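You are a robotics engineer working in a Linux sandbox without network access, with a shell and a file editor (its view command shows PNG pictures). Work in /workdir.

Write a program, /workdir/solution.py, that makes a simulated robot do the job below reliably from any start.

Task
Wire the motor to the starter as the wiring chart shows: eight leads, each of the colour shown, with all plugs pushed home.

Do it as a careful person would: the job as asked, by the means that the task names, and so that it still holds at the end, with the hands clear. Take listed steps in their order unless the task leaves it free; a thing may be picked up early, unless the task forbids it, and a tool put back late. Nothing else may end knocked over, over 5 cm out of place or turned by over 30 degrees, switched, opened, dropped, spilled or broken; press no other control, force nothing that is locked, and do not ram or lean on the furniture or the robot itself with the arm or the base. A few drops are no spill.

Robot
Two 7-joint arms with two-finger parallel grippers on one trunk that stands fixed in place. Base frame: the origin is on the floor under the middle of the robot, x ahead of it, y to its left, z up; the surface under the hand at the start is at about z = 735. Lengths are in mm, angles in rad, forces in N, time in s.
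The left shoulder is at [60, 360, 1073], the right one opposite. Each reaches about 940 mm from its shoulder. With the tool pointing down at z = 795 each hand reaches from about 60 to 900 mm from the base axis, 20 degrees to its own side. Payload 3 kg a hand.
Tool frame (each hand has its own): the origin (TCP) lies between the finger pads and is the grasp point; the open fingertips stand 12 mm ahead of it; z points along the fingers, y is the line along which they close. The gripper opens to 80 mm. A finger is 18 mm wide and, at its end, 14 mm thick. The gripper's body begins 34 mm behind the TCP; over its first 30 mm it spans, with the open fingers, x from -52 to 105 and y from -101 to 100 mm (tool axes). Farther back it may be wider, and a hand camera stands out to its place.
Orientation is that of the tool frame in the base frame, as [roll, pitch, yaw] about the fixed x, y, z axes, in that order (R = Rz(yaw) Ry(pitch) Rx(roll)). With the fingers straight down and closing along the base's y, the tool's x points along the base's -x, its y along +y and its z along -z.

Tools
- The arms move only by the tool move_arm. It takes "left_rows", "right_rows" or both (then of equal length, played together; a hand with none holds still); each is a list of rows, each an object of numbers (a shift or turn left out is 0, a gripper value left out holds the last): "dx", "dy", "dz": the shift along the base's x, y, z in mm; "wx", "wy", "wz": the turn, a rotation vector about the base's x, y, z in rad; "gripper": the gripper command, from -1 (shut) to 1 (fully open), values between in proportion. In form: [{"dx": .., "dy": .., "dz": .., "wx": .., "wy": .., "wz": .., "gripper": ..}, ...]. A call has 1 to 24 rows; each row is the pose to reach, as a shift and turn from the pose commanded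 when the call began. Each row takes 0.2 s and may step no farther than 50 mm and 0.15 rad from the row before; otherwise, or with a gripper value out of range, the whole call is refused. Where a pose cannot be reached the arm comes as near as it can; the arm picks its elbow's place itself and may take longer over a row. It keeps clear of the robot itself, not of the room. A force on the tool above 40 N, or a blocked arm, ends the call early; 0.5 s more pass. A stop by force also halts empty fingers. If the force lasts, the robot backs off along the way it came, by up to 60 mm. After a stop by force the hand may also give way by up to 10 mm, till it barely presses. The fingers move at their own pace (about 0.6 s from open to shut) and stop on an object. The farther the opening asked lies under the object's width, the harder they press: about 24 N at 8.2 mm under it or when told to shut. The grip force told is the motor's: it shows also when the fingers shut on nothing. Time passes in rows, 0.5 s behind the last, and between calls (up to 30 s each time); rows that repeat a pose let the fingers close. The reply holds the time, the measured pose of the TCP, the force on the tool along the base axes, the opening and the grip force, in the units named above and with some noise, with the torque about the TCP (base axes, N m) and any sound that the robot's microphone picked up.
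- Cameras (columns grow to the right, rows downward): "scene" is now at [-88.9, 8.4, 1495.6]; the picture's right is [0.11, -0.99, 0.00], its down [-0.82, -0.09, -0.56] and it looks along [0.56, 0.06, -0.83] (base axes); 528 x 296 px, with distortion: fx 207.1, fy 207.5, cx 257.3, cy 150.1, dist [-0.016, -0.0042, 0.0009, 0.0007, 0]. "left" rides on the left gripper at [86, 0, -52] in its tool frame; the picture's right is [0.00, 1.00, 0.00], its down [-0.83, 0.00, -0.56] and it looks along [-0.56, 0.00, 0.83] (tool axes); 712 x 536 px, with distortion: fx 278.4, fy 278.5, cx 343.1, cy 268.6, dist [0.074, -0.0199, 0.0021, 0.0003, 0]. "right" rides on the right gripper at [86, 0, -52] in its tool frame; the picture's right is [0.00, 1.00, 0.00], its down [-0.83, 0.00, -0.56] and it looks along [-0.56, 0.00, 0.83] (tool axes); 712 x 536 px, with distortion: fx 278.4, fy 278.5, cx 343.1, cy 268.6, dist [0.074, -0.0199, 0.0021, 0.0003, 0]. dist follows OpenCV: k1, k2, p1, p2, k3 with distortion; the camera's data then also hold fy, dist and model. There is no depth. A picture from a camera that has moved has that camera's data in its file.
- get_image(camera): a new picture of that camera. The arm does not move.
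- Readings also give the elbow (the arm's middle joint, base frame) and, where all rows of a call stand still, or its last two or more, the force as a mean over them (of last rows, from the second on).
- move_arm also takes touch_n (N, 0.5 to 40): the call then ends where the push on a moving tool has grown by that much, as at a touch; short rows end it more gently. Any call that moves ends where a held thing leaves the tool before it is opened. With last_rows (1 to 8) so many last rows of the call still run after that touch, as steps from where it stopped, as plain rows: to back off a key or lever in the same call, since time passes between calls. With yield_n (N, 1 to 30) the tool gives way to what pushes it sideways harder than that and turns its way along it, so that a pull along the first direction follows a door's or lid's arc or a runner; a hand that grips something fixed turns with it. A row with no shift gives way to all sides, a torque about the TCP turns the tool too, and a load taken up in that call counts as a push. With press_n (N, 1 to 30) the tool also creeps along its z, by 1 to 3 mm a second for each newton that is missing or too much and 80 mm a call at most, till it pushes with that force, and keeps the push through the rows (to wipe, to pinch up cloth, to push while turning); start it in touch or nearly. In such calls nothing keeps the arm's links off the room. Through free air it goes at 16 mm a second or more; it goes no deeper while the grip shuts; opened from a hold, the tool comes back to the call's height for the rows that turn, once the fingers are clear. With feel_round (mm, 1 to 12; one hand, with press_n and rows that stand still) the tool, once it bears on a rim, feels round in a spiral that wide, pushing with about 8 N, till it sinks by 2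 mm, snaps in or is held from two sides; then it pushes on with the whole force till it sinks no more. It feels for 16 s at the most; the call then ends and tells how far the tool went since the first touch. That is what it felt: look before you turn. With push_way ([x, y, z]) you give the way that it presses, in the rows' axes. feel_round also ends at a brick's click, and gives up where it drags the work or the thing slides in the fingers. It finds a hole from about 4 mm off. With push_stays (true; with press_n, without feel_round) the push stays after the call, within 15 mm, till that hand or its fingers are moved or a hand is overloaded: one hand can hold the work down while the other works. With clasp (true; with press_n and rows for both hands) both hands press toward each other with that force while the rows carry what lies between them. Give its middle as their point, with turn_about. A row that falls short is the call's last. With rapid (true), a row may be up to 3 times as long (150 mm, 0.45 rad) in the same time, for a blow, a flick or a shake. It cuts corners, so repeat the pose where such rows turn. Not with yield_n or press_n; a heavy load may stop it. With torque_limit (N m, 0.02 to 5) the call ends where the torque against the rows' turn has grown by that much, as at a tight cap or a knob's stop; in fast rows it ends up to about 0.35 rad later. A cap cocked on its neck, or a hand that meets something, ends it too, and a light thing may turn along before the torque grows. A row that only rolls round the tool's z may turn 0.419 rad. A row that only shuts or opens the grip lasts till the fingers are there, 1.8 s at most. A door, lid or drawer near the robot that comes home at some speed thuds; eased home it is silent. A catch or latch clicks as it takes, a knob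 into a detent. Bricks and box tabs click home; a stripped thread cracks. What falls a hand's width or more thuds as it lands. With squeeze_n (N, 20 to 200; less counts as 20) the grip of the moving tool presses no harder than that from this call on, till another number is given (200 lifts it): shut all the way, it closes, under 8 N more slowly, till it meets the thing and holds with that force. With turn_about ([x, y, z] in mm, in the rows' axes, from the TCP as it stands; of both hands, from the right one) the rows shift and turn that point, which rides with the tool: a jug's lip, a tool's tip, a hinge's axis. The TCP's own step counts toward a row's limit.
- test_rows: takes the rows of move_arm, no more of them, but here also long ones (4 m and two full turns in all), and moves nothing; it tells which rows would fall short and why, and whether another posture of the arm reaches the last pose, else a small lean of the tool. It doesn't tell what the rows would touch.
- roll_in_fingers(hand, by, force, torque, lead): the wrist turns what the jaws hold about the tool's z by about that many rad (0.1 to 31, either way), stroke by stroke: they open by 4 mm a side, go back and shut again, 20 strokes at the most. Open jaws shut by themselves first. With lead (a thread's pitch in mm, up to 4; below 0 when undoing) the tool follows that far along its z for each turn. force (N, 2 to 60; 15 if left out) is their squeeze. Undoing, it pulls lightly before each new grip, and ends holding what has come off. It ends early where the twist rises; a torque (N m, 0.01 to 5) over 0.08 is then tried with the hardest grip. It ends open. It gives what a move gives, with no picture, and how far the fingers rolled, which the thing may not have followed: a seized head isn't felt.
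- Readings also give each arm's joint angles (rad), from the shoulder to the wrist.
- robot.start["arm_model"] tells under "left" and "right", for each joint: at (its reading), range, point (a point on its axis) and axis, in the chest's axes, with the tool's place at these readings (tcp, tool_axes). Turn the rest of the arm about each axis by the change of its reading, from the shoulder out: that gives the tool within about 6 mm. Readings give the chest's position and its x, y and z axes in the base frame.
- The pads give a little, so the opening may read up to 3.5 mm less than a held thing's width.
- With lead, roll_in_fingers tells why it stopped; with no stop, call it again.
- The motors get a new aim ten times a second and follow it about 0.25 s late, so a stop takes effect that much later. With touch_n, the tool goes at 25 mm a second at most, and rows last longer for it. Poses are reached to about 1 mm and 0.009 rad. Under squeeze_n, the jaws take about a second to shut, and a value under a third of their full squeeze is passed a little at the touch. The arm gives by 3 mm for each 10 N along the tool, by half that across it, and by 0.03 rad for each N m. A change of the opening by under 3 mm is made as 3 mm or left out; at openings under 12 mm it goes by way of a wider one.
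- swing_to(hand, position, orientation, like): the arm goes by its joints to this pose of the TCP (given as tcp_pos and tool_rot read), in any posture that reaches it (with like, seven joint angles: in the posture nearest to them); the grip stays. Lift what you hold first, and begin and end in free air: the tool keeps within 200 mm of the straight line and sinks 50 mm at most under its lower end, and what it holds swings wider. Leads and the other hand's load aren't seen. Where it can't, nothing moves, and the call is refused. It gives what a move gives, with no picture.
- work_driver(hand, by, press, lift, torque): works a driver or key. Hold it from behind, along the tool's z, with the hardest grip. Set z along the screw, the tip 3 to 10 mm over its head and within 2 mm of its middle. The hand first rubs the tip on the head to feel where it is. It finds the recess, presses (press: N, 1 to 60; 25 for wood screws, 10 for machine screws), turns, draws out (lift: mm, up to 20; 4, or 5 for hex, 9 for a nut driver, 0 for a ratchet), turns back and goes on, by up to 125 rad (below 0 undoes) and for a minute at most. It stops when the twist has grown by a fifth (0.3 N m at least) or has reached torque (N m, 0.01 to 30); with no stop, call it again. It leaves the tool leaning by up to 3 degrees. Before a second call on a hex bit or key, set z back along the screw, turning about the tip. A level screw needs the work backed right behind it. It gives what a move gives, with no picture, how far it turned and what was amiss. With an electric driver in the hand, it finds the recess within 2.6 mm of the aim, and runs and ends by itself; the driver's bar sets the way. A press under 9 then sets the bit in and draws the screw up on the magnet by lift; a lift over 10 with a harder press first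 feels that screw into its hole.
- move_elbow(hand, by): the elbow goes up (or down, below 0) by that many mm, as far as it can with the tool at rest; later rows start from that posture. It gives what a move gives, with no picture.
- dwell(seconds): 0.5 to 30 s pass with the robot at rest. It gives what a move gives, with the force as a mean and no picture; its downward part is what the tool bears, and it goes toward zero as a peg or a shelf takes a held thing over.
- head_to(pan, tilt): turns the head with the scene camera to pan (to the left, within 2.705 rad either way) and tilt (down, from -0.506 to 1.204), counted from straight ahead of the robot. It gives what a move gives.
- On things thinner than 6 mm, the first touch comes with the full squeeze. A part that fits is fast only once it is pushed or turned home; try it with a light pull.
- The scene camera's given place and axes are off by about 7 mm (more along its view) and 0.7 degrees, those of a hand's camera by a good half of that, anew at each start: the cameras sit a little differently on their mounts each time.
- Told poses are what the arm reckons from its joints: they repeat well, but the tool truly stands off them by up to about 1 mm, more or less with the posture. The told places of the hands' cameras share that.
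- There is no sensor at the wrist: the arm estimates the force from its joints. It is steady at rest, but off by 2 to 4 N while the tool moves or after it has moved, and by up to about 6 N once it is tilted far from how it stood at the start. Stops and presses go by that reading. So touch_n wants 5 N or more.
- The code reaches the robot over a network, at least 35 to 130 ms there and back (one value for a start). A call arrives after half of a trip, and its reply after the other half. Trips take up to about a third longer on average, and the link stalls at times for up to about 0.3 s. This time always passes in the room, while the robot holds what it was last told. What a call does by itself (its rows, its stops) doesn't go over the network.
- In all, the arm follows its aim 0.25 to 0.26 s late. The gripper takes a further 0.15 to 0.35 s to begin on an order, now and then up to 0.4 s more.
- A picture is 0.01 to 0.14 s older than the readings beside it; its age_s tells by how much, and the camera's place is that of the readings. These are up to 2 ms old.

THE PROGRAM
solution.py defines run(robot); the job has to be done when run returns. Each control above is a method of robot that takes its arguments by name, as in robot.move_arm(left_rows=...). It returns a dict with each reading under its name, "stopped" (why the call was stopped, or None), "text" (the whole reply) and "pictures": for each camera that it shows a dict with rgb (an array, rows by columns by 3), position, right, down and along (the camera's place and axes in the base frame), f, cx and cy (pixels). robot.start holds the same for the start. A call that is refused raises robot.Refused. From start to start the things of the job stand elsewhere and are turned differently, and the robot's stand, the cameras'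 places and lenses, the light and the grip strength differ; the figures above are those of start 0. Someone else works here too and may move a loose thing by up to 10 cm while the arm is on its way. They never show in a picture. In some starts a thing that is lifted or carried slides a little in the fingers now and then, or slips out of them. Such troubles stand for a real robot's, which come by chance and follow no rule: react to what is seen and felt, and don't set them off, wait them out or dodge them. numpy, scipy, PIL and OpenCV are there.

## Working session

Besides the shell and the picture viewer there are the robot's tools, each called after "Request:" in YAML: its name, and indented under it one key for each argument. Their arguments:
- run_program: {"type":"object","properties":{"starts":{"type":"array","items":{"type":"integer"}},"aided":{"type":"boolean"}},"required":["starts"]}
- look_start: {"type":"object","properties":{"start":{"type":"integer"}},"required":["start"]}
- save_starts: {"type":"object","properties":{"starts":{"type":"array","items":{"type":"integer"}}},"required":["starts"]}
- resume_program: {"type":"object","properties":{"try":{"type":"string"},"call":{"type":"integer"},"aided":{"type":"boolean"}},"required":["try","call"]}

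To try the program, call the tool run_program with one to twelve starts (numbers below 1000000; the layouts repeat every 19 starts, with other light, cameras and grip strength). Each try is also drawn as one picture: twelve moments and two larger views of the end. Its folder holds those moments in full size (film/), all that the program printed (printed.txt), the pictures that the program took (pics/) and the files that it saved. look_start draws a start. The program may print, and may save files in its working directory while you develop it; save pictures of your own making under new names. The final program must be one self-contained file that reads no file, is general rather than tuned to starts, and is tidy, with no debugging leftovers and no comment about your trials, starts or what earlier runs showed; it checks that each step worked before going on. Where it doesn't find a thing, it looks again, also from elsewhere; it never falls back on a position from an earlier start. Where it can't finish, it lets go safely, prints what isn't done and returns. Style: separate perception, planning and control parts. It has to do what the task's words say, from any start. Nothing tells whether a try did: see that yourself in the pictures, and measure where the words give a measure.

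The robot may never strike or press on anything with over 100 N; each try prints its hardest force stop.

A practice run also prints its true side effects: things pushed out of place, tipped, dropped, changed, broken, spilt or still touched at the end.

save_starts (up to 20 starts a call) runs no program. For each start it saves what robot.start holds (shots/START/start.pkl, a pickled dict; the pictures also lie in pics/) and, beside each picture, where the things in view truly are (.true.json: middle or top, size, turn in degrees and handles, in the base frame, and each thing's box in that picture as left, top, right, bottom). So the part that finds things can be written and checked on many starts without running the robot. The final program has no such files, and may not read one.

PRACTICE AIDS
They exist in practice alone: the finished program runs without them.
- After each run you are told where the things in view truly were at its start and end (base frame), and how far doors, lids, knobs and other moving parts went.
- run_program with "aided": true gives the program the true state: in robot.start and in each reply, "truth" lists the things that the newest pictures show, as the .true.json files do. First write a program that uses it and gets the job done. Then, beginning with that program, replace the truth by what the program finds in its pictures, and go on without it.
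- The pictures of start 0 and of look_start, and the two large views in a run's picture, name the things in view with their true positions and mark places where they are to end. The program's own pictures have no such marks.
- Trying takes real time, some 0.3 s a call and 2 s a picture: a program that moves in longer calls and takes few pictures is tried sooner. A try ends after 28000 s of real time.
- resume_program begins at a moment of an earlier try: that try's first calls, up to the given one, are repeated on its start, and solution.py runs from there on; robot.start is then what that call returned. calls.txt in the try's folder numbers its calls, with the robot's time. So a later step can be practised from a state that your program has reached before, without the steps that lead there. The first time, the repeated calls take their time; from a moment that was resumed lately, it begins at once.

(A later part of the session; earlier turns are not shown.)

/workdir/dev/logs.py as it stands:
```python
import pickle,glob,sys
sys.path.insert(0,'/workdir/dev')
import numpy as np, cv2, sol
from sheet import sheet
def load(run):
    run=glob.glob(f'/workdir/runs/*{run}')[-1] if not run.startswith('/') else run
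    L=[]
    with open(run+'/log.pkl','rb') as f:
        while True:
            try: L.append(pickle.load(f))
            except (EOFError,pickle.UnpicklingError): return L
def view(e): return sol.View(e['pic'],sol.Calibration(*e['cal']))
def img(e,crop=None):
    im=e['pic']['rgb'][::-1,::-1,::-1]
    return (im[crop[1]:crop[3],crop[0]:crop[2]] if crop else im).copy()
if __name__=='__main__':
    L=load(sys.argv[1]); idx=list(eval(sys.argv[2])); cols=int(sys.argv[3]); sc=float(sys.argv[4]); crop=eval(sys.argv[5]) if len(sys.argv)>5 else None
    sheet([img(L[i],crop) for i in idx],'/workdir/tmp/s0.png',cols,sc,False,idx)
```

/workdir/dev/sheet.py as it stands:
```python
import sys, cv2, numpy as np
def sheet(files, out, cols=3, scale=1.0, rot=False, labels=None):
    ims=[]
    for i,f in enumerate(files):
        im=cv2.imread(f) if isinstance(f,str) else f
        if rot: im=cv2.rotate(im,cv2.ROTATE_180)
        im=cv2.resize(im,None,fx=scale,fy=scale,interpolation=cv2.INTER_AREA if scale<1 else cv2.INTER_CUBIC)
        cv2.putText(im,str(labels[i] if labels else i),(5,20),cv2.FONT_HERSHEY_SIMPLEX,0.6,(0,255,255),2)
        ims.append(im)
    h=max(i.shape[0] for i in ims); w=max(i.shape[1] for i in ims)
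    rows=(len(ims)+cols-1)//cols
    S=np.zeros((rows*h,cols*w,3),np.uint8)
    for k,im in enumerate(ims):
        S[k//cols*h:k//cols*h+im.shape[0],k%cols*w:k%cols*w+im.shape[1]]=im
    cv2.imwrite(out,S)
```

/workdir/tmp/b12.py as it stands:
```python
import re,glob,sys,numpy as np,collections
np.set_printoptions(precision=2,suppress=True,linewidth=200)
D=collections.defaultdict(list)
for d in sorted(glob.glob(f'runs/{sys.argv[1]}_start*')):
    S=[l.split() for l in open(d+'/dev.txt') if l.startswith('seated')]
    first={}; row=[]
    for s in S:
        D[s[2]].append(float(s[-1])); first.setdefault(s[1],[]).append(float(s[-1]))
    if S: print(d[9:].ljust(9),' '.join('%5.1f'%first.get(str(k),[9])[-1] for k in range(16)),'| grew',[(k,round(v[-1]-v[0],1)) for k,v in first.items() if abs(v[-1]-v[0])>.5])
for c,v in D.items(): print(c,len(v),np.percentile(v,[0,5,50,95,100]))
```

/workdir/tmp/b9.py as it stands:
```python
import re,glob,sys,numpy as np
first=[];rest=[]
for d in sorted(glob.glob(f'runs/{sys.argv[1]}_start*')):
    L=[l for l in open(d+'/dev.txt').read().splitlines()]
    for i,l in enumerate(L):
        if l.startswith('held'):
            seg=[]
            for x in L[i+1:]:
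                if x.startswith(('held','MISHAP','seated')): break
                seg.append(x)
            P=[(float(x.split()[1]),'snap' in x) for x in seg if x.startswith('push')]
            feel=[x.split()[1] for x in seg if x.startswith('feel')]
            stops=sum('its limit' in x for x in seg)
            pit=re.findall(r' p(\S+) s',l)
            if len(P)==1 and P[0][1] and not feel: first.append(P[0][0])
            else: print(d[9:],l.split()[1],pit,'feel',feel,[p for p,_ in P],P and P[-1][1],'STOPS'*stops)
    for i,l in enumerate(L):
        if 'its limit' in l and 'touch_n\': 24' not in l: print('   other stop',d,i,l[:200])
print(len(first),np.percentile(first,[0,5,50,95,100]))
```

```bash
cd /workdir && grep -h "LEAN\|MISHAP\|^twist\|^elbow\|^swing" runs/032_start47/dev.txt | cut -c1-120; python3 tmp/b12.py 032; python3 tmp/b9.py 032 | cut -c1-200
```

```text
twist left [-0.674, -0.093, 1.592, 2.471, 0.141, 0.681, 0.806]
elbow left [-0.674, -0.091, 1.592, 2.473, 0.141, 0.679, 0.805] [-222.7  -52.6  195.2] None
swing left [0.78, -0.133, 0.129, 2.637, 0.017, 0.644, 0.895] None 119.10
twist right [-0.674, -0.159, 1.595, 2.47, 0.25, 0.689, 0.737]
elbow right [-0.67, -0.157, 1.593, 2.471, 0.251, 0.686, 0.735] [-222.5  -28.5  194.5] None
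swing right [0.78, -0.133, 0.133, 2.635, 0.028, 0.641, 0.897] None 138.50
twist left [0.775, 0.002, 0.136, 2.477, -0.01, 0.667, 0.922]
elbow left [0.775, 0.0, 0.136, 2.48, -0.007, 0.66, 0.916] [-222.4  -52.7  194.8] None
swing left [0.773, -0.138, 0.138, 2.646, 0.026, 0.628, 0.89] None 196.90
twist left [0.956, 0.003, -0.047, 2.477, -0.005, 0.661, 0.916]
elbow left [0.956, -0.003, -0.047, 2.482, -0.002, 0.658, 0.909] [-222.4  -52.6  195.3] None
swing left [0.803, -0.14, 0.105, 2.646, 0.024, 0.628, 0.888] None 252.80
twist right [0.829, 0.002, 0.082, 2.478, 0.0, 0.667, 0.911]
elbow right [0.829, 0.0, 0.08, 2.48, 0.003, 0.661, 0.908] [-223.   -28.6  194. ] None
swing right [0.826, -0.136, 0.084, 2.642, 0.023, 0.634, 0.89] None 263.00
twist left [0.824, 0.0, 0.086, 2.48, -0.002, 0.663, 0.908]
elbow left [0.824, 0.0, 0.086, 2.48, 0.0, 0.661, 0.908] [-222.8  -52.8  194.8] None
swing left [0.82, -0.138, 0.087, 2.644, 0.021, 0.632, 0.89] None 320.10
twist right [0.846, 0.002, 0.065, 2.475, -0.009, 0.67, 0.92]
elbow right [0.846, 0.0, 0.063, 2.478, -0.005, 0.665, 0.915] [-222.8  -28.4  194.3] None
swing right [0.841, -0.134, 0.066, 2.641, 0.01, 0.634, 0.901] None 515.80
twist right [0.833, 0.0, 0.077, 2.477, 0.002, 0.668, 0.913]
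elbow right [0.833, -0.002, 0.075, 2.48, 0.005, 0.663, 0.908] [-222.8  -28.7  194.6] None
swing right [0.829, -0.136, 0.079, 2.642, 0.023, 0.634, 0.892] None 694.10
twist left [0.634, 0.002, 0.276, 2.475, 0.0, 0.672, 0.908]
elbow left [0.634, 0.002, 0.276, 2.477, 0.002, 0.67, 0.906] [-222.9  -52.3  194.8] None
swing left [0.803, -0.134, 0.105, 2.639, 0.026, 0.641, 0.887] None 758.30
twist left [0.77, 0.005, 0.14, 2.47, -0.002, 0.679, 0.908]
elbow left [0.77, 0.003, 0.14, 2.473, 0.002, 0.674, 0.904] [-222.3  -52.8  194.8] None
swing left [0.768, -0.134, 0.141, 2.639, 0.035, 0.642, 0.878] None 814.00
twist left [0.724, -0.002, 0.185, 2.482, -0.003, 0.66, 0.911]
elbow left [0.726, -0.003, 0.183, 2.482, -0.003, 0.658, 0.911] [-222.8  -52.3  195.2] None
swing left [0.728, -0.138, 0.185, 2.644, 0.04, 0.627, 0.876] None 889.00
twist left [0.745, 0.003, 0.164, 2.477, -0.005, 0.665, 0.915]
elbow left [0.745, 0.002, 0.164, 2.48, -0.005, 0.658, 0.913] [-222.4  -52.5  194. ] None
swing left [0.745, -0.138, 0.166, 2.644, 0.033, 0.628, 0.883] None 947.40
twist right [1.274, 0.003, -0.367, 2.475, 0.002, 0.67, 0.909]
elbow right [1.274, 0.0, -0.367, 2.478, 0.003, 0.665, 0.908] [-222.5  -28.9  194.3] None
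swing right [0.827, -0.134, 0.08, 2.642, 0.021, 0.635, 0.892] None 958.10
twist left [0.803, 0.002, 0.106, 2.477, -0.003, 0.667, 0.908]
elbow left [0.803, 0.002, 0.106, 2.477, -0.002, 0.665, 0.906] [-222.5  -52.5  194.4] None
swing left [0.801, -0.138, 0.108, 2.641, 0.024, 0.637, 0.885] None 1025.00
twist left [0.766, 0.002, 0.141, 2.477, 0.002, 0.668, 0.908]
elbow left [0.766, 0.0, 0.141, 2.478, 0.005, 0.661, 0.904] [-222.   -52.3  195. ] None
swing left [0.766, -0.138, 0.143, 2.644, 0.04, 0.632, 0.876] None 1081.10
twist right [0.852, 0.002, 0.056, 2.478, 0.002, 0.665, 0.911]
elbow right [0.852, 0.002, 0.056, 2.478, 0.0, 0.665, 0.911] [-222.4  -28.7  194. ] None
swing right [0.848, -0.133, 0.059, 2.637, 0.014, 0.639, 0.901] None 1092.80
twist left [0.803, 0.0, 0.108, 2.48, -0.009, 0.665, 0.918]
elbow left [0.803, -0.002, 0.106, 2.482, -0.005, 0.66, 0.913] [-223.2  -52.6  194.8] None
swing left [0.801, -0.138, 0.108, 2.642, 0.021, 0.632, 0.892] None 1156.60
start47     0.1   0.1   0.2  -0.0   0.1  -0.0  -0.2  -0.2   0.2   0.0   0.3   0.1  -0.1  -0.1  -0.1  -0.3 | grew []
blue 8 [-0.1  -0.09  0.06  0.25  0.28]
red 8 [-0.18 -0.13  0.04  0.19  0.25]
yellow 8 [-0.15 -0.15 -0.01  0.08  0.08]
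white 4 [-0.61 -0.57 -0.29 -0.22 -0.21]
green 4 [-0.18 -0.18 -0.12 -0.04 -0.03]
start47 blue ['0.4', '0.7'] feel ['9.08'] [13.14] True 
start47 red ['0.0', '-0.3'] feel ['10.00'] [14.47] True 
start47 red ['-0.3', '-0.3'] feel ['8.86'] [13.31] True 
start47 yellow ['-3.0', '-3.5'] feel ['8.33'] [12.89] True 
start47 yellow ['0.3', '0.4'] feel ['7.39'] [12.54] True 
start47 yellow ['0.2', '5.6'] feel ['10.53'] [10.65, 15.36] True 
start47 white ['-0.3', '-1.0'] feel [] [12.12, 17.14] True 
start47 blue ['0.1', '0.3'] feel ['8.54'] [13.31] True 
start47 green ['0.1', '0.5'] feel ['8.55'] [12.91] True 
7 [13.58  13.586 13.94  14.3   14.3  ]
```

Request:
run_program:
  starts: [51,48,41,55,56,57,58,59,60,61,62,63]
  aided: true

```text
start 51: the program ran to its end; ended at 1287 s after 912 calls; force stops 0; side effects: none; picture: runs/033_start51/film.png
truly, at the start (base frame, mm): red patch lead middle [490.0, 485.0, 738.0]; red plug middle [608.0, 463.0, 741.0], turned 61.0 degrees; red plug middle [573.0, 400.0, 741.0], turned 61.0 degrees; yellow patch lead middle [508.0, -292.0, 738.0]; yellow plug middle [623.0, -258.0, 741.0], turned 89.0 degrees; yellow plug middle [622.0, -330.0, 741.0], turned 89.0 degrees; blue patch lead middle [501.0, 314.0, 738.0]; blue plug middle [614.0, 352.0, 741.0], turned 91.0 degrees; blue plug middle [616.0, 280.0, 741.0], turned 91.0 degrees; yellow patch lead middle [413.0, 278.0, 737.0]; yellow plug middle [529.0, 306.0, 741.0], turned 87.0 degrees; yellow plug middle [524.0, 235.0, 741.0], turned 86.0 degrees; blue patch lead middle [506.0, 15.0, 738.0]; blue plug middle [625.0, 7.0, 741.0], turned 69.0 degrees; blue plug middle [599.0, -60.0, 741.0], turned 69.0 degrees; red patch lead middle [460.0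, -122.0, 738.0]
truly, at the end (base frame, mm): red patch lead middle [568.0, 245.0, 755.0]; red plug middle [659.0, 371.0, 769.0], turned 91.0 degrees; red plug middle [661.0, 119.0, 769.0], turned 89.0 degrees; yellow patch lead middle [577.0, 140.0, 754.0]; yellow plug middle [660.0, 281.0, 769.0], turned 91.0 degrees; yellow plug middle [660.0, -1.0, 769.0], turned 89.0 degrees; blue patch lead middle [569.0, 186.0, 749.0]; blue plug middle [660.0, 311.0, 769.0], turned 91.0 degrees; blue plug middle [661.0, 59.0, 769.0], turned 89.0 degrees; yellow patch lead middle [569.0, 215.0, 750.0]; yellow plug middle [660.0, 341.0, 769.0], turned 91.0 degrees; yellow plug middle [661.0, 89.0, 769.0], turned 89.0 degrees; blue patch lead middle [577.0, 110.0, 754.0]; blue plug middle [660.0, 251.0, 769.0], turned 91.0 degrees; blue plug middle [660.0, -31.0, 769.0], turned 89.0 degrees; red patch lead middle [558.0, 125.0, 749.0]
All eight leads are wired as the chart shows, with all plugs home.

start 48: the program ran to its end; ended at 1367 s after 1004 calls; force stops 0; side effects: none; picture: runs/033_start48/film.png
truly, at the start (base frame, mm): red patch lead middle [356.0, 400.0, 738.0]; red plug middle [482.0, 393.0, 741.0], turned 71.0 degrees; red plug middle [433.0, 305.0, 741.0], turned 58.0 degrees; yellow patch lead middle [334.0, -214.0, 737.0]; yellow plug middle [453.0, -224.0, 741.0], turned 68.0 degrees; yellow plug middle [425.0, -290.0, 741.0], turned 68.0 degrees; blue patch lead middle [413.0, 310.0, 738.0]; blue plug middle [527.0, 347.0, 741.0], turned 91.0 degrees; blue plug middle [527.0, 275.0, 741.0], turned 90.0 degrees; yellow patch lead middle [382.0, 195.0, 738.0]; yellow plug middle [494.0, 237.0, 741.0], turned 93.0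 degrees; yellow plug middle [498.0, 165.0, 741.0], turned 93.0 degrees; blue patch lead middle [346.0, -68.0, 738.0]; blue plug middle [435.0, 14.0, 741.0], turned 115.0 degrees; blue plug middle [463.0, -52.0, 741.0], turned 117.0 degrees; red patch lead middle [397.0, -115.0, 738.0]
truly, at the end (base frame, mm): red patch lead middle [469.0, 246.0, 751.0]; red plug middle [559.0, 372.0, 769.0], turned 90.0 degrees; red plug middle [561.0, 119.0, 769.0], turned 89.0 degrees; yellow patch lead middle [468.0, 215.0, 752.0]; yellow plug middle [559.0, 342.0, 769.0], turned 90.0 degrees; yellow plug middle [561.0, 89.0, 769.0], turned 89.0 degrees; blue patch lead middle [469.0, 187.0, 748.0]; blue plug middle [561.0, 59.0, 769.0], turned 89.0 degrees; yellow patch lead middle [476.0, 139.0, 759.0]; yellow plug middle [560.0, -1.0, 769.0], turned 89.0 degrees; blue patch lead middle [478.0, 110.0, 751.0]; blue plug middle [560.0, 252.0, 769.0], turned 91.0 degrees; blue plug middle [560.0, -31.0, 769.0], turned 89.0 degrees; red patch lead middle [476.0, 126.0, 754.0]; red plug middle [560.0, 29.0, 769.0], turned 89.0 degrees; red plug middle [560.0, 222.0, 769.0], turned 90.0 degrees
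All eight leads are wired as the chart shows, with all plugs home.

start 41: the program ran to its end; ended at 1310 s after 928 calls; force stops 0; side effects: none; picture: runs/033_start41/film.png
truly, at the start (base frame, mm): red patch lead middle [340.0, 338.0, 738.0]; red plug middle [454.0, 374.0, 741.0], turned 90.0 degrees; red plug middle [454.0, 302.0, 741.0], turned 90.0 degrees; yellow patch lead middle [319.0, -261.0, 738.0]; yellow plug middle [437.0, -246.0, 741.0], turned 80.0 degrees; yellow plug middle [424.0, -317.0, 741.0], turned 80.0 degrees; blue patch lead middle [342.0, 233.0, 738.0]; blue plug middle [461.0, 242.0, 741.0], turned 77.0 degrees; blue plug middle [444.0, 172.0, 741.0], turned 77.0 degrees; yellow patch lead middle [350.0, 82.0, 738.0]; yellow plug middle [460.0, 128.0, 741.0], turned 95.0 degrees; yellow plug middle [467.0, 56.0, 741.0], turned 95.0 degrees; blue patch lead middle [327.0, -131.0, 738.0]; blue plug middle [439.0, -91.0, 741.0], turned 92.0 degrees; blue plug middle [443.0, -163.0, 741.0], turned 92.0 degrees; red patch lead middle [327.0, -147.0, 738.0]
truly, at the end (base frame, mm): red patch lead middle [419.0, 146.0, 750.0]; red plug middle [509.0, 272.0, 769.0], turned 90.0 degrees; red plug middle [512.0, 19.0, 769.0], turned 89.0 degrees; yellow patch lead middle [426.0, 40.0, 756.0]; yellow plug middle [510.0, 182.0, 769.0], turned 91.0 degrees; yellow plug middle [510.0, -101.0, 769.0], turned 89.0 degrees; blue patch lead middle [419.0, 86.0, 751.0]; blue plug middle [510.0, 212.0, 769.0], turned 90.0 degrees; blue plug middle [511.0, -41.0, 769.0], turned 89.0 degrees; yellow patch lead middle [419.0, 116.0, 749.0]; yellow plug middle [509.0, 242.0, 769.0], turned 91.0 degrees; yellow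 plug middle [511.0, -11.0, 769.0], turned 89.0 degrees; blue patch lead middle [428.0, 10.0, 751.0]; blue plug middle [510.0, 152.0, 769.0], turned 91.0 degrees; blue plug middle [510.0, -131.0, 769.0], turned 89.0 degrees; red patch lead middle [407.0, 26.0, 750.0]
All eight leads are wired as the chart shows, with all plugs home.

start 55: the program ran to its end; ended at 1210 s after 891 calls; force stops 0; side effects: none; picture: runs/033_start55/film.png
truly, at the start (base frame, mm): red patch lead middle [454.0, 317.0, 738.0]; red plug middle [574.0, 316.0, 741.0], turned 72.0 degrees; red plug middle [552.0, 247.0, 741.0], turned 72.0 degrees; yellow patch lead middle [446.0, -471.0, 738.0]; yellow plug middle [520.0, -377.0, 741.0], turned 124.0 degrees; yellow plug middle [560.0, -437.0, 741.0], turned 124.0 degrees; blue patch lead middle [431.0, 164.0, 738.0]; blue plug middle [545.0, 197.0, 741.0], turned 88.0 degrees; blue plug middle [543.0, 125.0, 741.0], turned 88.0 degrees; yellow patch lead middle [445.0, 59.0, 738.0]; yellow plug middle [563.0, 81.0, 741.0], turned 83.0 degrees; yellow plug middle [554.0, 9.0, 741.0], turned 83.0 degrees; blue patch lead middle [437.0, -188.0, 738.0]; blue plug middle [545.0, -137.0, 741.0], turned 98.0 degrees; blue plug middle [555.0, -208.0, 741.0], turned 98.0 degrees; red patch lead middle [420.0, -279.0, 738.0]
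truly, at the end (base frame, mm): red patch lead middle [518.0, 95.0, 753.0]; red plug middle [609.0, 222.0, 769.0], turned 90.0 degrees; red plug middle [611.0, -31.0, 769.0], turned 89.0 degrees; yellow patch lead middle [526.0, -9.0, 758.0]; yellow plug middle [609.0, 132.0, 769.0], turned 91.0 degrees; yellow plug middle [610.0, -151.0, 769.0], turned 90.0 degrees; blue patch lead middle [519.0, 36.0, 750.0]; blue plug middle [610.0, 162.0, 769.0], turned 90.0 degrees; blue plug middle [610.0, -91.0, 769.0], turned 89.0 degrees; yellow patch lead middle [519.0, 66.0, 748.0]; yellow plug middle [609.0, 192.0, 769.0], turned 90.0 degrees; yellow plug middle [610.0, -61.0, 769.0], turned 89.0 degrees; blue patch lead middle [528.0, -40.0, 750.0]; blue plug middle [610.0, 102.0, 769.0], turned 91.0 degrees; blue plug middle [610.0, -181.0, 769.0], turned 89.0 degrees; red patch lead middle [507.0, -25.0, 750.0]
All eight leads are wired as the chart shows, with all plugs home.

start 56: the program ran to its end; ended at 1279 s after 902 calls; force stops 0; side effects: none; picture: runs/033_start56/film.png
truly, at the start (base frame, mm): red patch lead middle [465.0, 352.0, 738.0]; red plug middle [582.0, 372.0, 741.0], turned 83.0 degrees; red plug middle [573.0, 301.0, 741.0], turned 83.0 degrees; yellow patch lead middle [467.0, -284.0, 738.0]; yellow plug middle [581.0, -250.0, 741.0], turned 89.0 degrees; yellow plug middle [580.0, -322.0, 741.0], turned 89.0 degrees; blue patch lead middle [461.0, 189.0, 738.0]; blue plug middle [580.0, 242.0, 741.0], turned 105.0 degrees; blue plug middle [568.0, 162.0, 741.0], turned 94.0 degrees; yellow patch lead middle [448.0, 94.0, 737.0]; yellow plug middle [556.0, 120.0, 741.0], turned 83.0 degrees; yellow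 plug middle [567.0, 51.0, 741.0], turned 83.0 degrees; blue patch lead middle [429.0, -69.0, 739.0]; blue plug middle [548.0, -85.0, 741.0], turned 63.0 degrees; blue plug middle [514.0, -154.0, 741.0], turned 64.0 degrees; red patch lead middle [465.0, -150.0, 738.0]
truly, at the end (base frame, mm): red patch lead middle [569.0, 145.0, 751.0]; red plug middle [662.0, 19.0, 769.0], turned 89.0 degrees; yellow patch lead middle [568.0, 114.0, 755.0]; yellow plug middle [659.0, 242.0, 769.0], turned 90.0 degrees; yellow plug middle [662.0, -11.0, 769.0], turned 89.0 degrees; blue patch lead middle [578.0, 11.0, 751.0]; blue plug middle [660.0, 152.0, 769.0], turned 90.0 degrees; blue plug middle [660.0, -131.0, 769.0], turned 89.0 degrees; yellow patch lead middle [577.0, 41.0, 752.0]; yellow plug middle [660.0, 182.0, 769.0], turned 91.0 degrees; yellow plug middle [660.0, -101.0, 769.0], turned 89.0 degrees; blue patch lead middle [568.0, 83.0, 754.0]; blue plug middle [659.0, 212.0, 769.0], turned 91.0 degrees; blue plug middle [661.0, -41.0, 769.0], turned 89.0 degrees; red patch lead middle [557.0, 25.0, 751.0]; red plug middle [660.0, 122.0, 769.0], turned 90.0 degrees
All eight leads are wired as the chart shows, with all plugs home.

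start 57: the program ran to its end; ended at 4023 s after 2629 calls; force stops 0; side effects: none; picture: runs/033_start57/film.png
truly, at the start (base frame, mm): red patch lead middle [356.0, 338.0, 739.0]; red plug middle [467.0, 382.0, 741.0], turned 94.0 degrees; red plug middle [471.0, 310.0, 741.0], turned 94.0 degrees; yellow patch lead middle [289.0, -204.0, 733.0]; yellow plug middle [395.0, -149.0, 741.0], turned 100.0 degrees; yellow plug middle [407.0, -219.0, 741.0], turned 100.0 degrees; blue patch lead middle [392.0, 290.0, 738.0]; blue plug middle [498.0, 344.0, 741.0], turned 99.0 degrees; blue plug middle [510.0, 273.0, 741.0], turned 99.0 degrees; yellow patch lead middle [374.0, 180.0, 738.0]; yellow plug middle [484.0, 227.0, 741.0], turned 96.0 degrees; yellow plug middle [491.0, 156.0, 741.0], turned 96.0 degrees; blue patch lead middle [323.0, -6.0, 737.0]; blue plug middle [410.0, 77.0, 741.0], turned 116.0 degrees; blue plug middle [441.0, 11.0, 741.0], turned 116.0 degrees; red patch lead middle [401.0, -122.0, 738.0]
truly, at the end (base frame, mm): red patch lead middle [469.0, 245.0, 751.0]; red plug middle [559.0, 372.0, 769.0], turned 91.0 degrees; red plug middle [562.0, 119.0, 769.0], turned 89.0 degrees; yellow patch lead middle [400.0, -188.0, 738.0]; yellow plug middle [530.0, -174.0, 741.0], turned 82.0 degrees; yellow plug middle [491.0, -238.0, 742.0], turned 90.0 degrees; blue patch lead middle [469.0, 187.0, 749.0]; blue plug middle [560.0, 312.0, 769.0], turned 90.0 degrees; blue plug middle [561.0, 59.0, 769.0], turned 89.0 degrees; yellow patch lead middle [473.0, 210.0, 749.0]; yellow plug middle [559.0, 342.0, 769.0], turned 91.0 degrees; yellow plug middle [561.0, 89.0, 769.0], turned 89.0 degrees; blue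 patch lead middle [373.0, -403.0, 738.0]; blue plug middle [482.0, -369.0, 741.0], turned 88.0 degrees; blue plug middle [491.0, -428.0, 742.0], turned 94.0 degrees; red patch lead middle [457.0, 124.0, 750.0]
ain: a blue plug is no longer where it was.
Trying again: a blue plug is no longer where it was.
Trying again: the fingers missed a blue plug.
Trying again: the fingers missed a blue plug.
Trying again: the fingers missed a blue plug.
Trying again: the fingers missed a blue plug.
Trying again: the fingers missed a blue plug.
Trying again: the fingers missed a blue plug.
Trying again: the fingers missed a blue plug.
Trying again: the fingers missed a blue plug.
Trying again: the fingers missed a blue plug.
Trying again: the fingers missed a blue plug.
Trying again: the fingers missed a blue plug.
Trying again: the fingers missed a blue plug.
Trying again: the fingers missed a blue plug.
Trying again: the fingers missed a blue plug.
Trying again: the fingers missed a blue plug.
Trying again: the fingers missed a blue plug.
Trying again: the fingers missed a blue plug.
Trying again: the fingers missed a blue plug.
Trying again: the fingers missed a blue plug.
Trying again: the fingers missed a blue plug.
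Trying again: the fingers missed a blue plug.
Trying again: the fingers missed a blue plug.
Trying again: the fingers missed a blue plug.
Trying again: the fingers missed a blue plug.
Trying again: the fingers missed a blue plug.
Trying again: the fingers missed a blue plug.
Trying again: the fingers missed a blue plug.
Trying again: the fingers missed a blue plug.
Trying again: something is in the fingers' way.
Trying again: the fingers missed a blue plug.
Trying again: the fingers missed a blue plug.
Trying again: the fingers missed a blue plug.
Trying again: the fingers missed a blue plug.
Trying again: the fingers missed a blue plug.
Trying again: the fingers missed a blue plug.
Trying again: a blue plug is no longer where it was.
Trying again: the fingers missed a blue plug.
Trying again: the fingers missed a blue plug.
Trying again: a blue plug is no longer where it was.
Trying again: the fingers missed a blue plug.
Trying again: the fingers missed a blue plug.
Trying again: the fingers missed a blue plug.
Trying again: the fingers missed a blue plug.
Trying again: the fingers missed a blue plug.
Trying again: the fingers missed a blue plug.
Trying again: the fingers missed a blue plug.
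Trying again: a blue plug is no longer where it was.
Trying again: the fingers missed a blue plug.
Trying again: the fingers missed a blue plug.
Giving up: too many steps have gone wrong.
Not done: no plug is home in sockets [4, 5, 8, 13, 14, 16], counted from the left.

start 58: the program ran to its end; ended at 1267 s after 934 calls; force stops 0; side effects: none; picture: runs/033_start58/film.png
truly, at the start (base frame, mm): red patch lead middle [443.0, 394.0, 738.0]; red plug middle [573.0, 386.0, 741.0], turned 72.0 degrees; red plug middle [508.0, 291.0, 741.0], turned 52.0 degrees; yellow patch lead middle [406.0, -271.0, 736.0]; yellow plug middle [524.0, -249.0, 741.0], turned 83.0 degrees; yellow plug middle [515.0, -320.0, 741.0], turned 83.0 degrees; blue patch lead middle [514.0, 311.0, 738.0]; blue plug middle [628.0, 347.0, 741.0], turned 90.0 degrees; blue plug middle [627.0, 275.0, 741.0], turned 90.0 degrees; yellow patch lead middle [461.0, 200.0, 738.0]; yellow plug middle [576.0, 233.0, 741.0], turned 88.0 degrees; yellow plug middle [574.0, 161.0, 741.0], turned 88.0 degrees; blue patch lead middle [429.0, -80.0, 738.0]; blue plug middle [500.0, 15.0, 741.0], turned 124.0 degrees; blue plug middle [543.0, -44.0, 741.0], turned 127.0 degrees; red patch lead middle [449.0, -91.0, 739.0]
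truly, at the end (base frame, mm): red patch lead middle [569.0, 244.0, 750.0]; red plug middle [661.0, 119.0, 769.0], turned 89.0 degrees; yellow patch lead middle [576.0, 140.0, 757.0]; yellow plug middle [660.0, -1.0, 769.0], turned 89.0 degrees; blue patch lead middle [569.0, 185.0, 749.0]; blue plug middle [660.0, 59.0, 769.0], turned 89.0 degrees; yellow patch lead middle [569.0, 216.0, 751.0]; yellow plug middle [661.0, 89.0, 769.0], turned 89.0 degrees; blue patch lead middle [576.0, 111.0, 755.0]; blue plug middle [660.0, 252.0, 769.0], turned 90.0 degrees; blue plug middle [660.0, -31.0, 769.0], turned 89.0 degrees; red patch lead middle [557.0, 126.0, 749.0]; red plug middle [660.0, 222.0, 769.0], turned 90.0 degrees; red plug middle [660.0, 29.0, 769.0], turned 89.0 degrees; green patch lead middle [568.0, 66.0, 752.0]; green plug middle [660.0, 192.0, 769.0], turned 90.0 degrees
All eight leads are wired as the chart shows, with all plugs home.

start 59: the program ran to its end; ended at 1324 s after 938 calls; force stops 0; side effects: none; picture: runs/033_start59/film.png
truly, at the start (base frame, mm): red patch lead middle [392.0, 282.0, 738.0]; red plug middle [512.0, 303.0, 741.0], turned 82.0 degrees; red plug middle [497.0, 232.0, 741.0], turned 87.0 degrees; yellow patch lead middle [400.0, -410.0, 738.0]; yellow plug middle [513.0, -370.0, 741.0], turned 92.0 degrees; yellow plug middle [515.0, -442.0, 741.0], turned 92.0 degrees; blue patch lead middle [414.0, 161.0, 738.0]; blue plug middle [527.0, 197.0, 741.0], turned 90.0 degrees; blue plug middle [527.0, 125.0, 741.0], turned 90.0 degrees; yellow patch lead middle [329.0, 112.0, 738.0]; yellow plug middle [439.0, 161.0, 741.0], turned 100.0 degrees; yellow plug middle [445.0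, 91.0, 741.0], turned 97.0 degrees; blue patch lead middle [370.0, -183.0, 738.0]; blue plug middle [481.0, -138.0, 741.0], turned 94.0 degrees; blue plug middle [487.0, -210.0, 741.0], turned 94.0 degrees; red patch lead middle [381.0, -297.0, 738.0]
truly, at the end (base frame, mm): red patch lead middle [469.0, 96.0, 754.0]; red plug middle [559.0, 222.0, 769.0], turned 90.0 degrees; red plug middle [562.0, -31.0, 769.0], turned 89.0 degrees; yellow patch lead middle [468.0, 65.0, 753.0]; yellow plug middle [559.0, 191.0, 769.0], turned 91.0 degrees; yellow plug middle [562.0, -61.0, 769.0], turned 89.0 degrees; blue patch lead middle [485.0, 39.0, 753.0]; blue plug middle [559.0, 162.0, 769.0], turned 90.0 degrees; blue plug middle [561.0, -91.0, 769.0], turned 89.0 degrees; yellow patch lead middle [477.0, -8.0, 753.0]; yellow plug middle [560.0, 132.0, 769.0], turned 91.0 degrees; yellow plug middle [561.0, -151.0, 769.0], turned 88.0 degrees; blue patch lead middle [478.0, -39.0, 749.0]; blue plug middle [560.0, 102.0, 769.0], turned 91.0 degrees; blue plug middle [560.0, -181.0, 769.0], turned 89.0 degrees; red patch lead middle [457.0, -23.0, 751.0]
All eight leads are wired as the chart shows, with all plugs home.

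start 60: the program ran to its end; ended at 1288 s after 955 calls; force stops 0; side effects: none; picture: runs/033_start60/film.png
truly, at the start (base frame, mm): red patch lead middle [340.0, 338.0, 738.0]; red plug middle [454.0, 374.0, 741.0], turned 90.0 degrees; red plug middle [454.0, 302.0, 741.0], turned 90.0 degrees; yellow patch lead middle [319.0, -261.0, 738.0]; yellow plug middle [437.0, -246.0, 741.0], turned 80.0 degrees; yellow plug middle [424.0, -317.0, 741.0], turned 80.0 degrees; blue patch lead middle [342.0, 233.0, 738.0]; blue plug middle [461.0, 242.0, 741.0], turned 77.0 degrees; blue plug middle [444.0, 172.0, 741.0], turned 77.0 degrees; yellow patch lead middle [350.0, 82.0, 738.0]; yellow plug middle [460.0, 128.0, 741.0], turned 95.0 degrees; yellow plug middle [467.0, 56.0, 741.0], turned 95.0 degrees; blue patch lead middle [327.0, -131.0, 738.0]; blue plug middle [439.0, -91.0, 741.0], turned 92.0 degrees; blue plug middle [443.0, -163.0, 741.0], turned 92.0 degrees; red patch lead middle [327.0, -147.0, 738.0]
truly, at the end (base frame, mm): red patch lead middle [419.0, 146.0, 750.0]; red plug middle [510.0, 18.0, 769.0], turned 89.0 degrees; yellow patch lead middle [426.0, 40.0, 756.0]; yellow plug middle [510.0, 182.0, 769.0], turned 90.0 degrees; yellow plug middle [510.0, -102.0, 769.0], turned 89.0 degrees; blue patch lead middle [419.0, 85.0, 750.0]; blue plug middle [510.0, 212.0, 769.0], turned 90.0 degrees; blue plug middle [510.0, -42.0, 769.0], turned 89.0 degrees; yellow patch lead middle [419.0, 116.0, 749.0]; yellow plug middle [510.0, 242.0, 769.0], turned 90.0 degrees; yellow plug middle [510.0, -12.0, 769.0], turned 90.0 degrees; blue patch lead middle [428.0, 11.0, 751.0]; blue plug middle [510.0,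 152.0, 769.0], turned 90.0 degrees; blue plug middle [510.0, -131.0, 769.0], turned 89.0 degrees; red patch lead middle [407.0, 26.0, 749.0]; red plug middle [510.0, 122.0, 769.0], turned 90.0 degrees
All eight leads are wired as the chart shows, with all plugs home.

start 61: the program ran to its end; ended at 1342 s after 980 calls; force stops 0; side effects: none; picture: runs/033_start61/film.png
truly, at the start (base frame, mm): red patch lead middle [338.0, 341.0, 739.0]; red plug middle [450.0, 383.0, 741.0], turned 93.0 degrees; red plug middle [454.0, 311.0, 741.0], turned 93.0 degrees; yellow patch lead middle [360.0, -268.0, 738.0]; yellow plug middle [478.0, -246.0, 741.0], turned 83.0 degrees; yellow plug middle [469.0, -318.0, 741.0], turned 83.0 degrees; blue patch lead middle [386.0, 306.0, 738.0]; blue plug middle [501.0, 340.0, 741.0], turned 89.0 degrees; blue plug middle [499.0, 268.0, 741.0], turned 89.0 degrees; yellow patch lead middle [390.0, 170.0, 738.0]; yellow plug middle [492.0, 232.0, 741.0], turned 103.0 degrees; yellow plug middle [509.0, 162.0, 741.0], turned 103.0 degrees; blue patch lead middle [377.0, -42.0, 738.0]; blue plug middle [491.0, -7.0, 741.0], turned 89.0 degrees; blue plug middle [490.0, -79.0, 741.0], turned 89.0 degrees; red patch lead middle [290.0, -151.0, 733.0]
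truly, at the end (base frame, mm): red patch lead middle [457.0, 125.0, 749.0]; red plug middle [561.0, 221.0, 769.0], turned 91.0 degrees; red plug middle [561.0, 29.0, 769.0], turned 89.0 degrees; yellow patch lead middle [476.0, 139.0, 759.0]; yellow plug middle [561.0, -1.0, 769.0], turned 89.0 degrees; blue patch lead middle [478.0, 110.0, 750.0]; blue plug middle [560.0, 251.0, 769.0], turned 91.0 degrees; blue plug middle [560.0, -31.0, 769.0], turned 89.0 degrees; yellow patch lead middle [469.0, 215.0, 750.0]; yellow plug middle [562.0, 89.0, 769.0], turned 89.0 degrees; blue patch lead middle [469.0, 186.0, 751.0]; blue plug middle [561.0, 59.0, 769.0], turned 89.0 degrees; red patch lead middle [471.0, 249.0, 754.0]; red plug middle [562.0, 119.0, 769.0], turned 89.0 degrees; green patch lead middle [468.0, 67.0, 751.0]; green plug middle [561.0, 191.0, 769.0], turned 91.0 degrees
Trying again: a green plug left the fingers.
All eight leads are wired as the chart shows, with all plugs home.

start 62: the program ran to its end; ended at 1347 s after 949 calls; force stops 0; side effects: none; picture: runs/033_start62/film.png
truly, at the start (base frame, mm): red patch lead middle [454.0, 351.0, 739.0]; red plug middle [556.0, 410.0, 741.0], turned 104.0 degrees; red plug middle [572.0, 353.0, 741.0], turned 106.0 degrees; yellow patch lead middle [451.0, -337.0, 738.0]; yellow plug middle [559.0, -287.0, 741.0], turned 97.0 degrees; yellow plug middle [568.0, -359.0, 741.0], turned 97.0 degrees; blue patch lead middle [436.0, 273.0, 739.0]; blue plug middle [548.0, 289.0, 741.0], turned 78.0 degrees; blue plug middle [550.0, 232.0, 741.0], turned 87.0 degrees; yellow patch lead middle [432.0, 132.0, 738.0]; yellow plug middle [546.0, 169.0, 741.0], turned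 90.0 degrees; yellow plug middle [547.0, 97.0, 741.0], turned 90.0 degrees; blue patch lead middle [386.0, -32.0, 739.0]; blue plug middle [503.0, -52.0, 741.0], turned 60.0 degrees; blue plug middle [469.0, -119.0, 741.0], turned 65.0 degrees; red patch lead middle [465.0, -115.0, 738.0]
truly, at the end (base frame, mm): red patch lead middle [549.0, 192.0, 761.0]; red plug middle [611.0, 69.0, 769.0], turned -91.0 degrees; yellow patch lead middle [527.0, 90.0, 756.0]; yellow plug middle [610.0, 232.0, 769.0], turned 90.0 degrees; yellow plug middle [610.0, -51.0, 769.0], turned 89.0 degrees; blue patch lead middle [528.0, 61.0, 752.0]; blue plug middle [610.0, 202.0, 769.0], turned 90.0 degrees; blue plug middle [610.0, -81.0, 769.0], turned 89.0 degrees; yellow patch lead middle [519.0, 165.0, 750.0]; yellow plug middle [611.0, 39.0, 769.0], turned 89.0 degrees; blue patch lead middle [518.0, 135.0, 754.0]; blue plug middle [611.0, 9.0, 769.0], turned 89.0 degrees; red patch lead middle [508.0, 77.0, 747.0]; red plug middle [610.0, 172.0, 769.0], turned 90.0 degrees; red plug middle [610.0, -21.0, 769.0], turned 90.0 degrees; green patch lead middle [518.0, 16.0, 752.0]
All eight leads are wired as the chart shows, with all plugs home.

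start 63: the program ran to its end; ended at 1239 s after 910 calls; force stops 0; side effects: none; picture: runs/033_start63/film.png
truly, at the start (base frame, mm): red patch lead middle [428.0, 308.0, 738.0]; red plug middle [548.0, 311.0, 741.0], turned 74.0 degrees; red plug middle [528.0, 242.0, 741.0], turned 74.0 degrees; yellow patch lead middle [430.0, -465.0, 738.0]; yellow plug middle [512.0, -378.0, 741.0], turned 119.0 degrees; yellow plug middle [547.0, -441.0, 741.0], turned 119.0 degrees; blue patch lead middle [459.0, 172.0, 738.0]; blue plug middle [574.0, 205.0, 741.0], turned 88.0 degrees; blue plug middle [572.0, 133.0, 741.0], turned 88.0 degrees; yellow patch lead middle [444.0, 45.0, 738.0]; yellow plug middle [553.0, 93.0, 741.0], turned 96.0 degrees; yellow plug middle [561.0, 21.0, 741.0], turned 96.0 degrees; blue patch lead middle [391.0, -164.0, 737.0]; blue plug middle [505.0, -129.0, 741.0], turned 90.0 degrees; blue plug middle [505.0, -200.0, 741.0], turned 90.0 degrees; red patch lead middle [372.0, -299.0, 737.0]
truly, at the end (base frame, mm): red patch lead middle [519.0, 96.0, 750.0]; red plug middle [609.0, 222.0, 769.0], turned 90.0 degrees; red plug middle [611.0, -31.0, 769.0], turned 89.0 degrees; yellow patch lead middle [526.0, -10.0, 758.0]; yellow plug middle [610.0, 132.0, 769.0], turned 91.0 degrees; yellow plug middle [610.0, -151.0, 769.0], turned 89.0 degrees; blue patch lead middle [518.0, 37.0, 752.0]; blue plug middle [610.0, 162.0, 769.0], turned 90.0 degrees; blue plug middle [611.0, -91.0, 769.0], turned 89.0 degrees; yellow patch lead middle [519.0, 65.0, 749.0]; yellow plug middle [609.0, 192.0, 769.0], turned 91.0 degrees; yellow plug middle [611.0, -61.0, 769.0], turned 89.0 degrees; blue patch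 lead middle [528.0, -39.0, 751.0]; blue plug middle [610.0, 102.0, 769.0], turned 90.0 degrees; blue plug middle [610.0, -181.0, 769.0], turned 89.0 degrees; red patch lead middle [507.0, -24.0, 750.0]
All eight leads are wired as the chart shows, with all plugs home.
```

```bash
cd /workdir; grep -c LEAN runs/033_*/dev.txt | grep -v ":0"; grep -h LEAN runs/033_*/dev.txt | sort | uniq -c | head; grep -c "passed its limit\|was blocked" runs/033_*/dev.txt | grep -v ":0"; python3 tmp/b12.py 033 | head -12 | cut -c1-130; grep "^STEP\|^MISHAP\|^close\|^shut\|^down\|^SURVEY\|^PIC" runs/033_start57/dev.txt | grep -B14 -A22 -m1 MISHAP | grep -v "PIC.*right" | cut -c1-170
```

```text
start41    -0.3  -0.1   0.2  -0.3   0.0  -0.1  -0.1  -0.0  -0.4  -0.1   0.0  -0.0  -0.1  -0.1  -0.3  -0.2 | grew []
start48    -0.4  -0.4  -0.1  -0.4  -0.1  -0.3  -0.4  -0.4   0.0   0.1   0.1  -0.3   0.1   0.4   0.3  -0.2 | grew [('13', 0.7)]
start51     0.2   0.2   0.0  -0.1  -0.0   0.1  -0.1   0.0   0.1   0.0   0.0  -0.1  -0.2  -0.2  -0.4  -0.4 | grew []
start55    -0.2  -0.1  -0.0  -0.2  -0.0  -0.4  -0.2  -0.3  -0.1  -0.1   0.2  -0.0  -0.1  -0.1  -0.2  -0.3 | grew []
start56    -0.2   0.1  -0.1  -0.1   0.1  -0.1  -0.1  -0.3  -0.3  -0.1  -0.1  -0.2   0.1  -0.1  -0.1   0.1 | grew []
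start57    -0.1  -0.2  -0.1   9.0   2.5  -0.1  -0.2   9.0   0.1  -0.0  -0.2  -0.1   9.0   0.7   0.2   9.0 | grew []
start58    -0.0  -0.2   0.0  -0.1  -0.2   0.0  -0.1  -0.5   0.1   0.0   0.1  -0.1  -0.2  -0.0  -0.3  -0.2 | grew []
start59     0.2   0.1   0.2  -0.1   0.3   0.1  -0.1  -0.1  -0.3  -0.2   0.1  -0.0  -0.1   0.0  -0.2  -0.1 | grew []
start60    -0.0   0.1   0.2   0.0   0.2  -0.0  -0.1  -0.1  -0.5  -0.4  -0.3  -0.3  -0.3  -0.3  -0.5  -0.1 | grew []
start61    -0.1  -0.3   0.1  -0.1   0.2   0.1   0.1  -0.1   0.2   0.2   0.2  -0.1  -0.1   0.3   0.1  -0.1 | grew [('13', -1.1), ('
start62     0.0  -0.0  -0.1  -0.0   0.0  -0.3  -0.1  -0.1  -0.4  -0.3  -0.2   0.1   0.2   0.1  -0.0   0.0 | grew [('5', -0.7)]
start63     0.2   0.3   0.1   0.1   0.3  -0.1   0.1  -0.1  -0.2  -0.1  -0.1  -0.2  -0.2  -0.2  -0.4  -0.1 | grew []
close red [-166.6  234.2    6. ] y85 p-0.0 s0.76 crowd 0.00 back 3.00 lean 0.00
down 0.00 [-0.1 -0.3  0.5]
shut 10.50 33.60
PIC 80 left t 530.90
PIC 81 left t 533.10
PIC 82 left t 553.80
PIC 83 left t 557.20
PIC 85 left t 561.90
SURVEY [0, 2, 8, 10] [('red', 2, 10.0), ('yellow', 2, 0.0), ('yellow', 1, 0.0), ('yellow', 1, 0.0), ('blue', 1, 29.0), ('blue', 1, 0.0), ('green', 2, 0.0), ('white', 2, 0
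STEP 1 blue [-133.5   96.     6. ] y-135 p0.0 s0.60 -> 13 [array([ -80.4, -172. ,  140. ])] cost 3.19
PIC 87 left t 575.00
PIC 88 left t 577.30
MISHAP a blue plug is no longer where it was
PIC 89 left t 586.40
PIC 90 left t 601.00
PIC 92 left t 605.70
SURVEY [0, 2, 8, 10] [('red', 2, 12.0), ('yellow', 2, 0.0), ('yellow', 1, 0.0), ('yellow', 1, 0.0), ('blue', 1, 34.0), ('blue', 1, 0.0), ('green', 2, 0.0), ('white', 2, 0
STEP 1 blue [-133.5   96.     6. ] y-135 p0.0 s0.60 -> 13 [array([ -80.3, -172.2,  140. ])] cost 7.20
PIC 94 left t 619.20
PIC 95 left t 621.70
MISHAP a blue plug is no longer where it was
PIC 96 left t 630.70
PIC 97 left t 641.50
PIC 99 left t 646.20
SURVEY [0, 2, 8, 10] [('red', 2, 10.0), ('yellow', 2, 0.0), ('yellow', 1, 0.0), ('yellow', 1, 0.0), ('blue', 1, 30.0), ('green', 2, 0.0), ('white', 2, 0.0)]
STEP 1 yellow [-78.  556.5   6. ] y0 p0.0 s1.20 -> 1 [array([-81. , 201.9, 140. ])] cost 0.00
PIC 101 left t 657.30
PIC 102 left t 659.60
close yellow [-82.3 556.    6. ] y-1 p-0.0 s0.65 crowd 0.00 back 3.00 lean 0.00
down 0.00 [-0.2 -0.1 -0.1]
shut 10.80 34.70
```

```bash
cd /workdir && grep "^STEP\|^MISHAP\|^SURVEY\|^seated" runs/033_start57/dev.txt | sed "s/array//; s/[(']//g" | head -44 | cut -c1-210; python3 dev/logs.py 033_start57 "[73,74,75,76,83,84,85,86,87]" 3 0.8
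```

```text
SURVEY [] [red, 2, 0.0), red, 2, 9.0), yellow, 2, 0.0), yellow, 1, 0.0), yellow, 1, 0.0), blue, 2, 4.0), blue, 2, 0.0), green, 2, 0.0), white, 2, 4.0)]
STEP -1 blue [-130.5 -129.     6. ] y22 p0.0 s1.18 -> None [[ -85.1, -567. ,   40. ])] cost 8.47
SURVEY [] [red, 2, 9.0), red, 2, 0.0), yellow, 2, 0.0), yellow, 1, 0.0), yellow, 1, 0.0), blue, 2, 0.0), blue, 2, 4.0), green, 2, 0.0), white, 2, 0.0)]
STEP 1 yellow [-87.  87.   6.] y7 p0.0 s1.24 -> None [[-85.7, 557. ,  40. ])] cost 6.53
SURVEY [] [red, 2, 0.0), red, 2, 9.0), yellow, 2, 0.0), yellow, 1, 0.0), yellow, 1, 0.0), blue, 2, 0.0), blue, 2, 4.0), green, 2, 0.0), white, 2, 0.0)]
STEP -1 white [-55.5 -91.5   6. ] y7 p0.0 s1.19 -> None [[ -85.1, -507. ,   40. ])] cost 5.08
SURVEY [] [red, 2, 9.0), red, 2, 0.0), yellow, 2, 0.0), yellow, 1, 0.0), yellow, 1, 0.0), blue, 2, 4.0), blue, 1, 29.0), green, 2, 0.0), white, 2, 0.0)]
STEP 1 red [-100.5  169.5    6. ] y7 p0.0 s1.12 -> None [[-85.7, 295. ,  40. ])] cost 5.17
SURVEY [] [red, 2, 9.0), red, 2, 0.0), yellow, 2, 0.0), yellow, 1, 0.0), yellow, 1, 0.0), blue, 2, 0.0), blue, 1, 28.0), blue, 1, 0.0), green, 2, 7.0), white, 2, 0.0)]
STEP 1 blue [-72. 204.   6.] y7 p0.0 s1.21 -> 2 [[-80.7, 171.6, 140. ])] cost 0.00
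seated 2 blue [-14.9 171.6  34.1] y0 p0.2 s0.71 out -0.09
SURVEY [2] [red, 2, 9.0), red, 2, 0.0), yellow, 2, 0.0), yellow, 1, 0.0), yellow, 1, 0.0), blue, 1, 29.0), blue, 1, 0.0), green, 2, 8.0), white, 2, 0.0)]
STEP 1 blue [-169.5  -21.     6. ] y-75 p0.0 s1.18 -> 10 [] cost 0.00
seated 10 blue [-14.6 -82.3  34.1] y0 p0.3 s0.70 out -0.18
SURVEY [2, 10] [red, 2, 12.0), red, 2, 0.0), yellow, 2, 0.0), yellow, 1, 0.0), yellow, 1, 0.0), blue, 1, 29.0), green, 2, 8.0), white, 2, 0.0)]
STEP 1 red [-78. 294.   6.] y7 p0.0 s1.11 -> 8 [[-80.6, -22.2, 140. ])] cost 0.00
seated 8 red [-13.8 -21.9  34. ] y-0 p0.1 s0.74 out 0.10
SURVEY [2, 8, 10] [red, 2, 9.0), red, 1, 0.0), yellow, 2, 0.0), yellow, 1, 0.0), yellow, 1, 0.0), blue, 1, 30.0), blue, 1, 0.0), green, 2, 0.0), white, 2, 0.0)]
STEP 1 red [-165.   235.5    6. ] y82 p0.0 s1.09 -> 0 [] cost 0.00
seated 0 red [-15.1 232.   34. ] y0 p0.0 s0.75 out -0.13
SURVEY [0, 2, 8, 10] [red, 2, 10.0), yellow, 2, 0.0), yellow, 1, 0.0), yellow, 1, 0.0), blue, 1, 29.0), blue, 1, 0.0), green, 2, 0.0), white, 2, 0.0)]
STEP 1 blue [-133.5   96.     6. ] y-135 p0.0 s0.60 -> 13 [[ -80.4, -172. ,  140. ])] cost 3.19
MISHAP a blue plug is no longer where it was
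seated 13 blue [ -15.2 -172.1   34. ] y-0 p0.0 s0.01 out 0.75
SURVEY [0, 2, 8, 10] [red, 2, 12.0), yellow, 2, 0.0), yellow, 1, 0.0), yellow, 1, 0.0), blue, 1, 34.0), blue, 1, 0.0), green, 2, 0.0), white, 2, 0.0)]
STEP 1 blue [-133.5   96.     6. ] y-135 p0.0 s0.60 -> 13 [[ -80.3, -172.2,  140. ])] cost 7.20
MISHAP a blue plug is no longer where it was
seated 13 blue [ -15.3 -172.1   34. ] y-0 p0.0 s0.01 out 0.69
SURVEY [0, 2, 8, 10] [red, 2, 10.0), yellow, 2, 0.0), yellow, 1, 0.0), yellow, 1, 0.0), blue, 1, 30.0), green, 2, 0.0), white, 2, 0.0)]
STEP 1 yellow [-78.  556.5   6. ] y0 p0.0 s1.20 -> 1 [[-81. , 201.9, 140. ])] cost 0.00
seated 1 yellow [-14.5 201.7  34. ] y-0 p0.1 s0.68 out -0.25
SURVEY [0, 1, 2, 8, 10] [red, 2, 9.0), yellow, 1, 0.0), yellow, 1, 0.0), yellow, 1, 0.0), blue, 1, 30.0), blue, 1, 0.0), green, 2, 0.0), white, 2, 0.0)]
STEP 1 yellow [-205.5  -27.     6. ] y-98 p0.0 s1.23 -> 9 [] cost 0.00
seated 9 yellow [-12.9 -51.8  34. ] y-0 p0.2 s0.68 out -0.01
SURVEY [0, 1, 2, 8, 9, 10] [red, 2, 9.0), yellow, 1, 0.0), yellow, 1, 0.0), blue, 1, 29.0), blue, 1, 0.0), green, 2, 0.0), white, 2, 0.0)]
STEP -1 blue [-133.5   -1.5    6. ] y142 p0.0 s0.61 -> 4 [[-80.9, 111.5, 140. ])] cost 4.11
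MISHAP a blue plug is no longer where it was
seated 4 blue [-16.6 112.6  34. ] y-0 p-0.0 s0.01 out 2.07
SURVEY [0, 1, 2, 8, 9, 10] [red, 2, 13.0), yellow, 1, 0.0), yellow, 1, 0.0), blue, 1, 29.0), blue, 1, 0.0), green, 2, 0.0), white, 2, 0.0)]
STEP -1 blue [-135.    0.    6.] y142 p0.0 s0.61 -> 4 [[-80.4, 112.6, 140. ])] cost 8.13
MISHAP a blue plug is no longer where it was
seated 4 blue [-16.4 112.8  34. ] y0 p-0.0 s0.01 out 1.97
SURVEY [0, 1, 2, 8, 9, 10] [red, 2, 10.0), yellow, 1, 0.0), yellow, 1, 0.0), blue, 1, 27.0), blue, 1, 0.0), green, 2, 0.0), white, 2, 0.0)]
STEP -1 blue [-135.    0.    6.] y142 p0.0 s0.62 -> 4 [[-80.2, 112.7, 140. ])] cost 12.10
```

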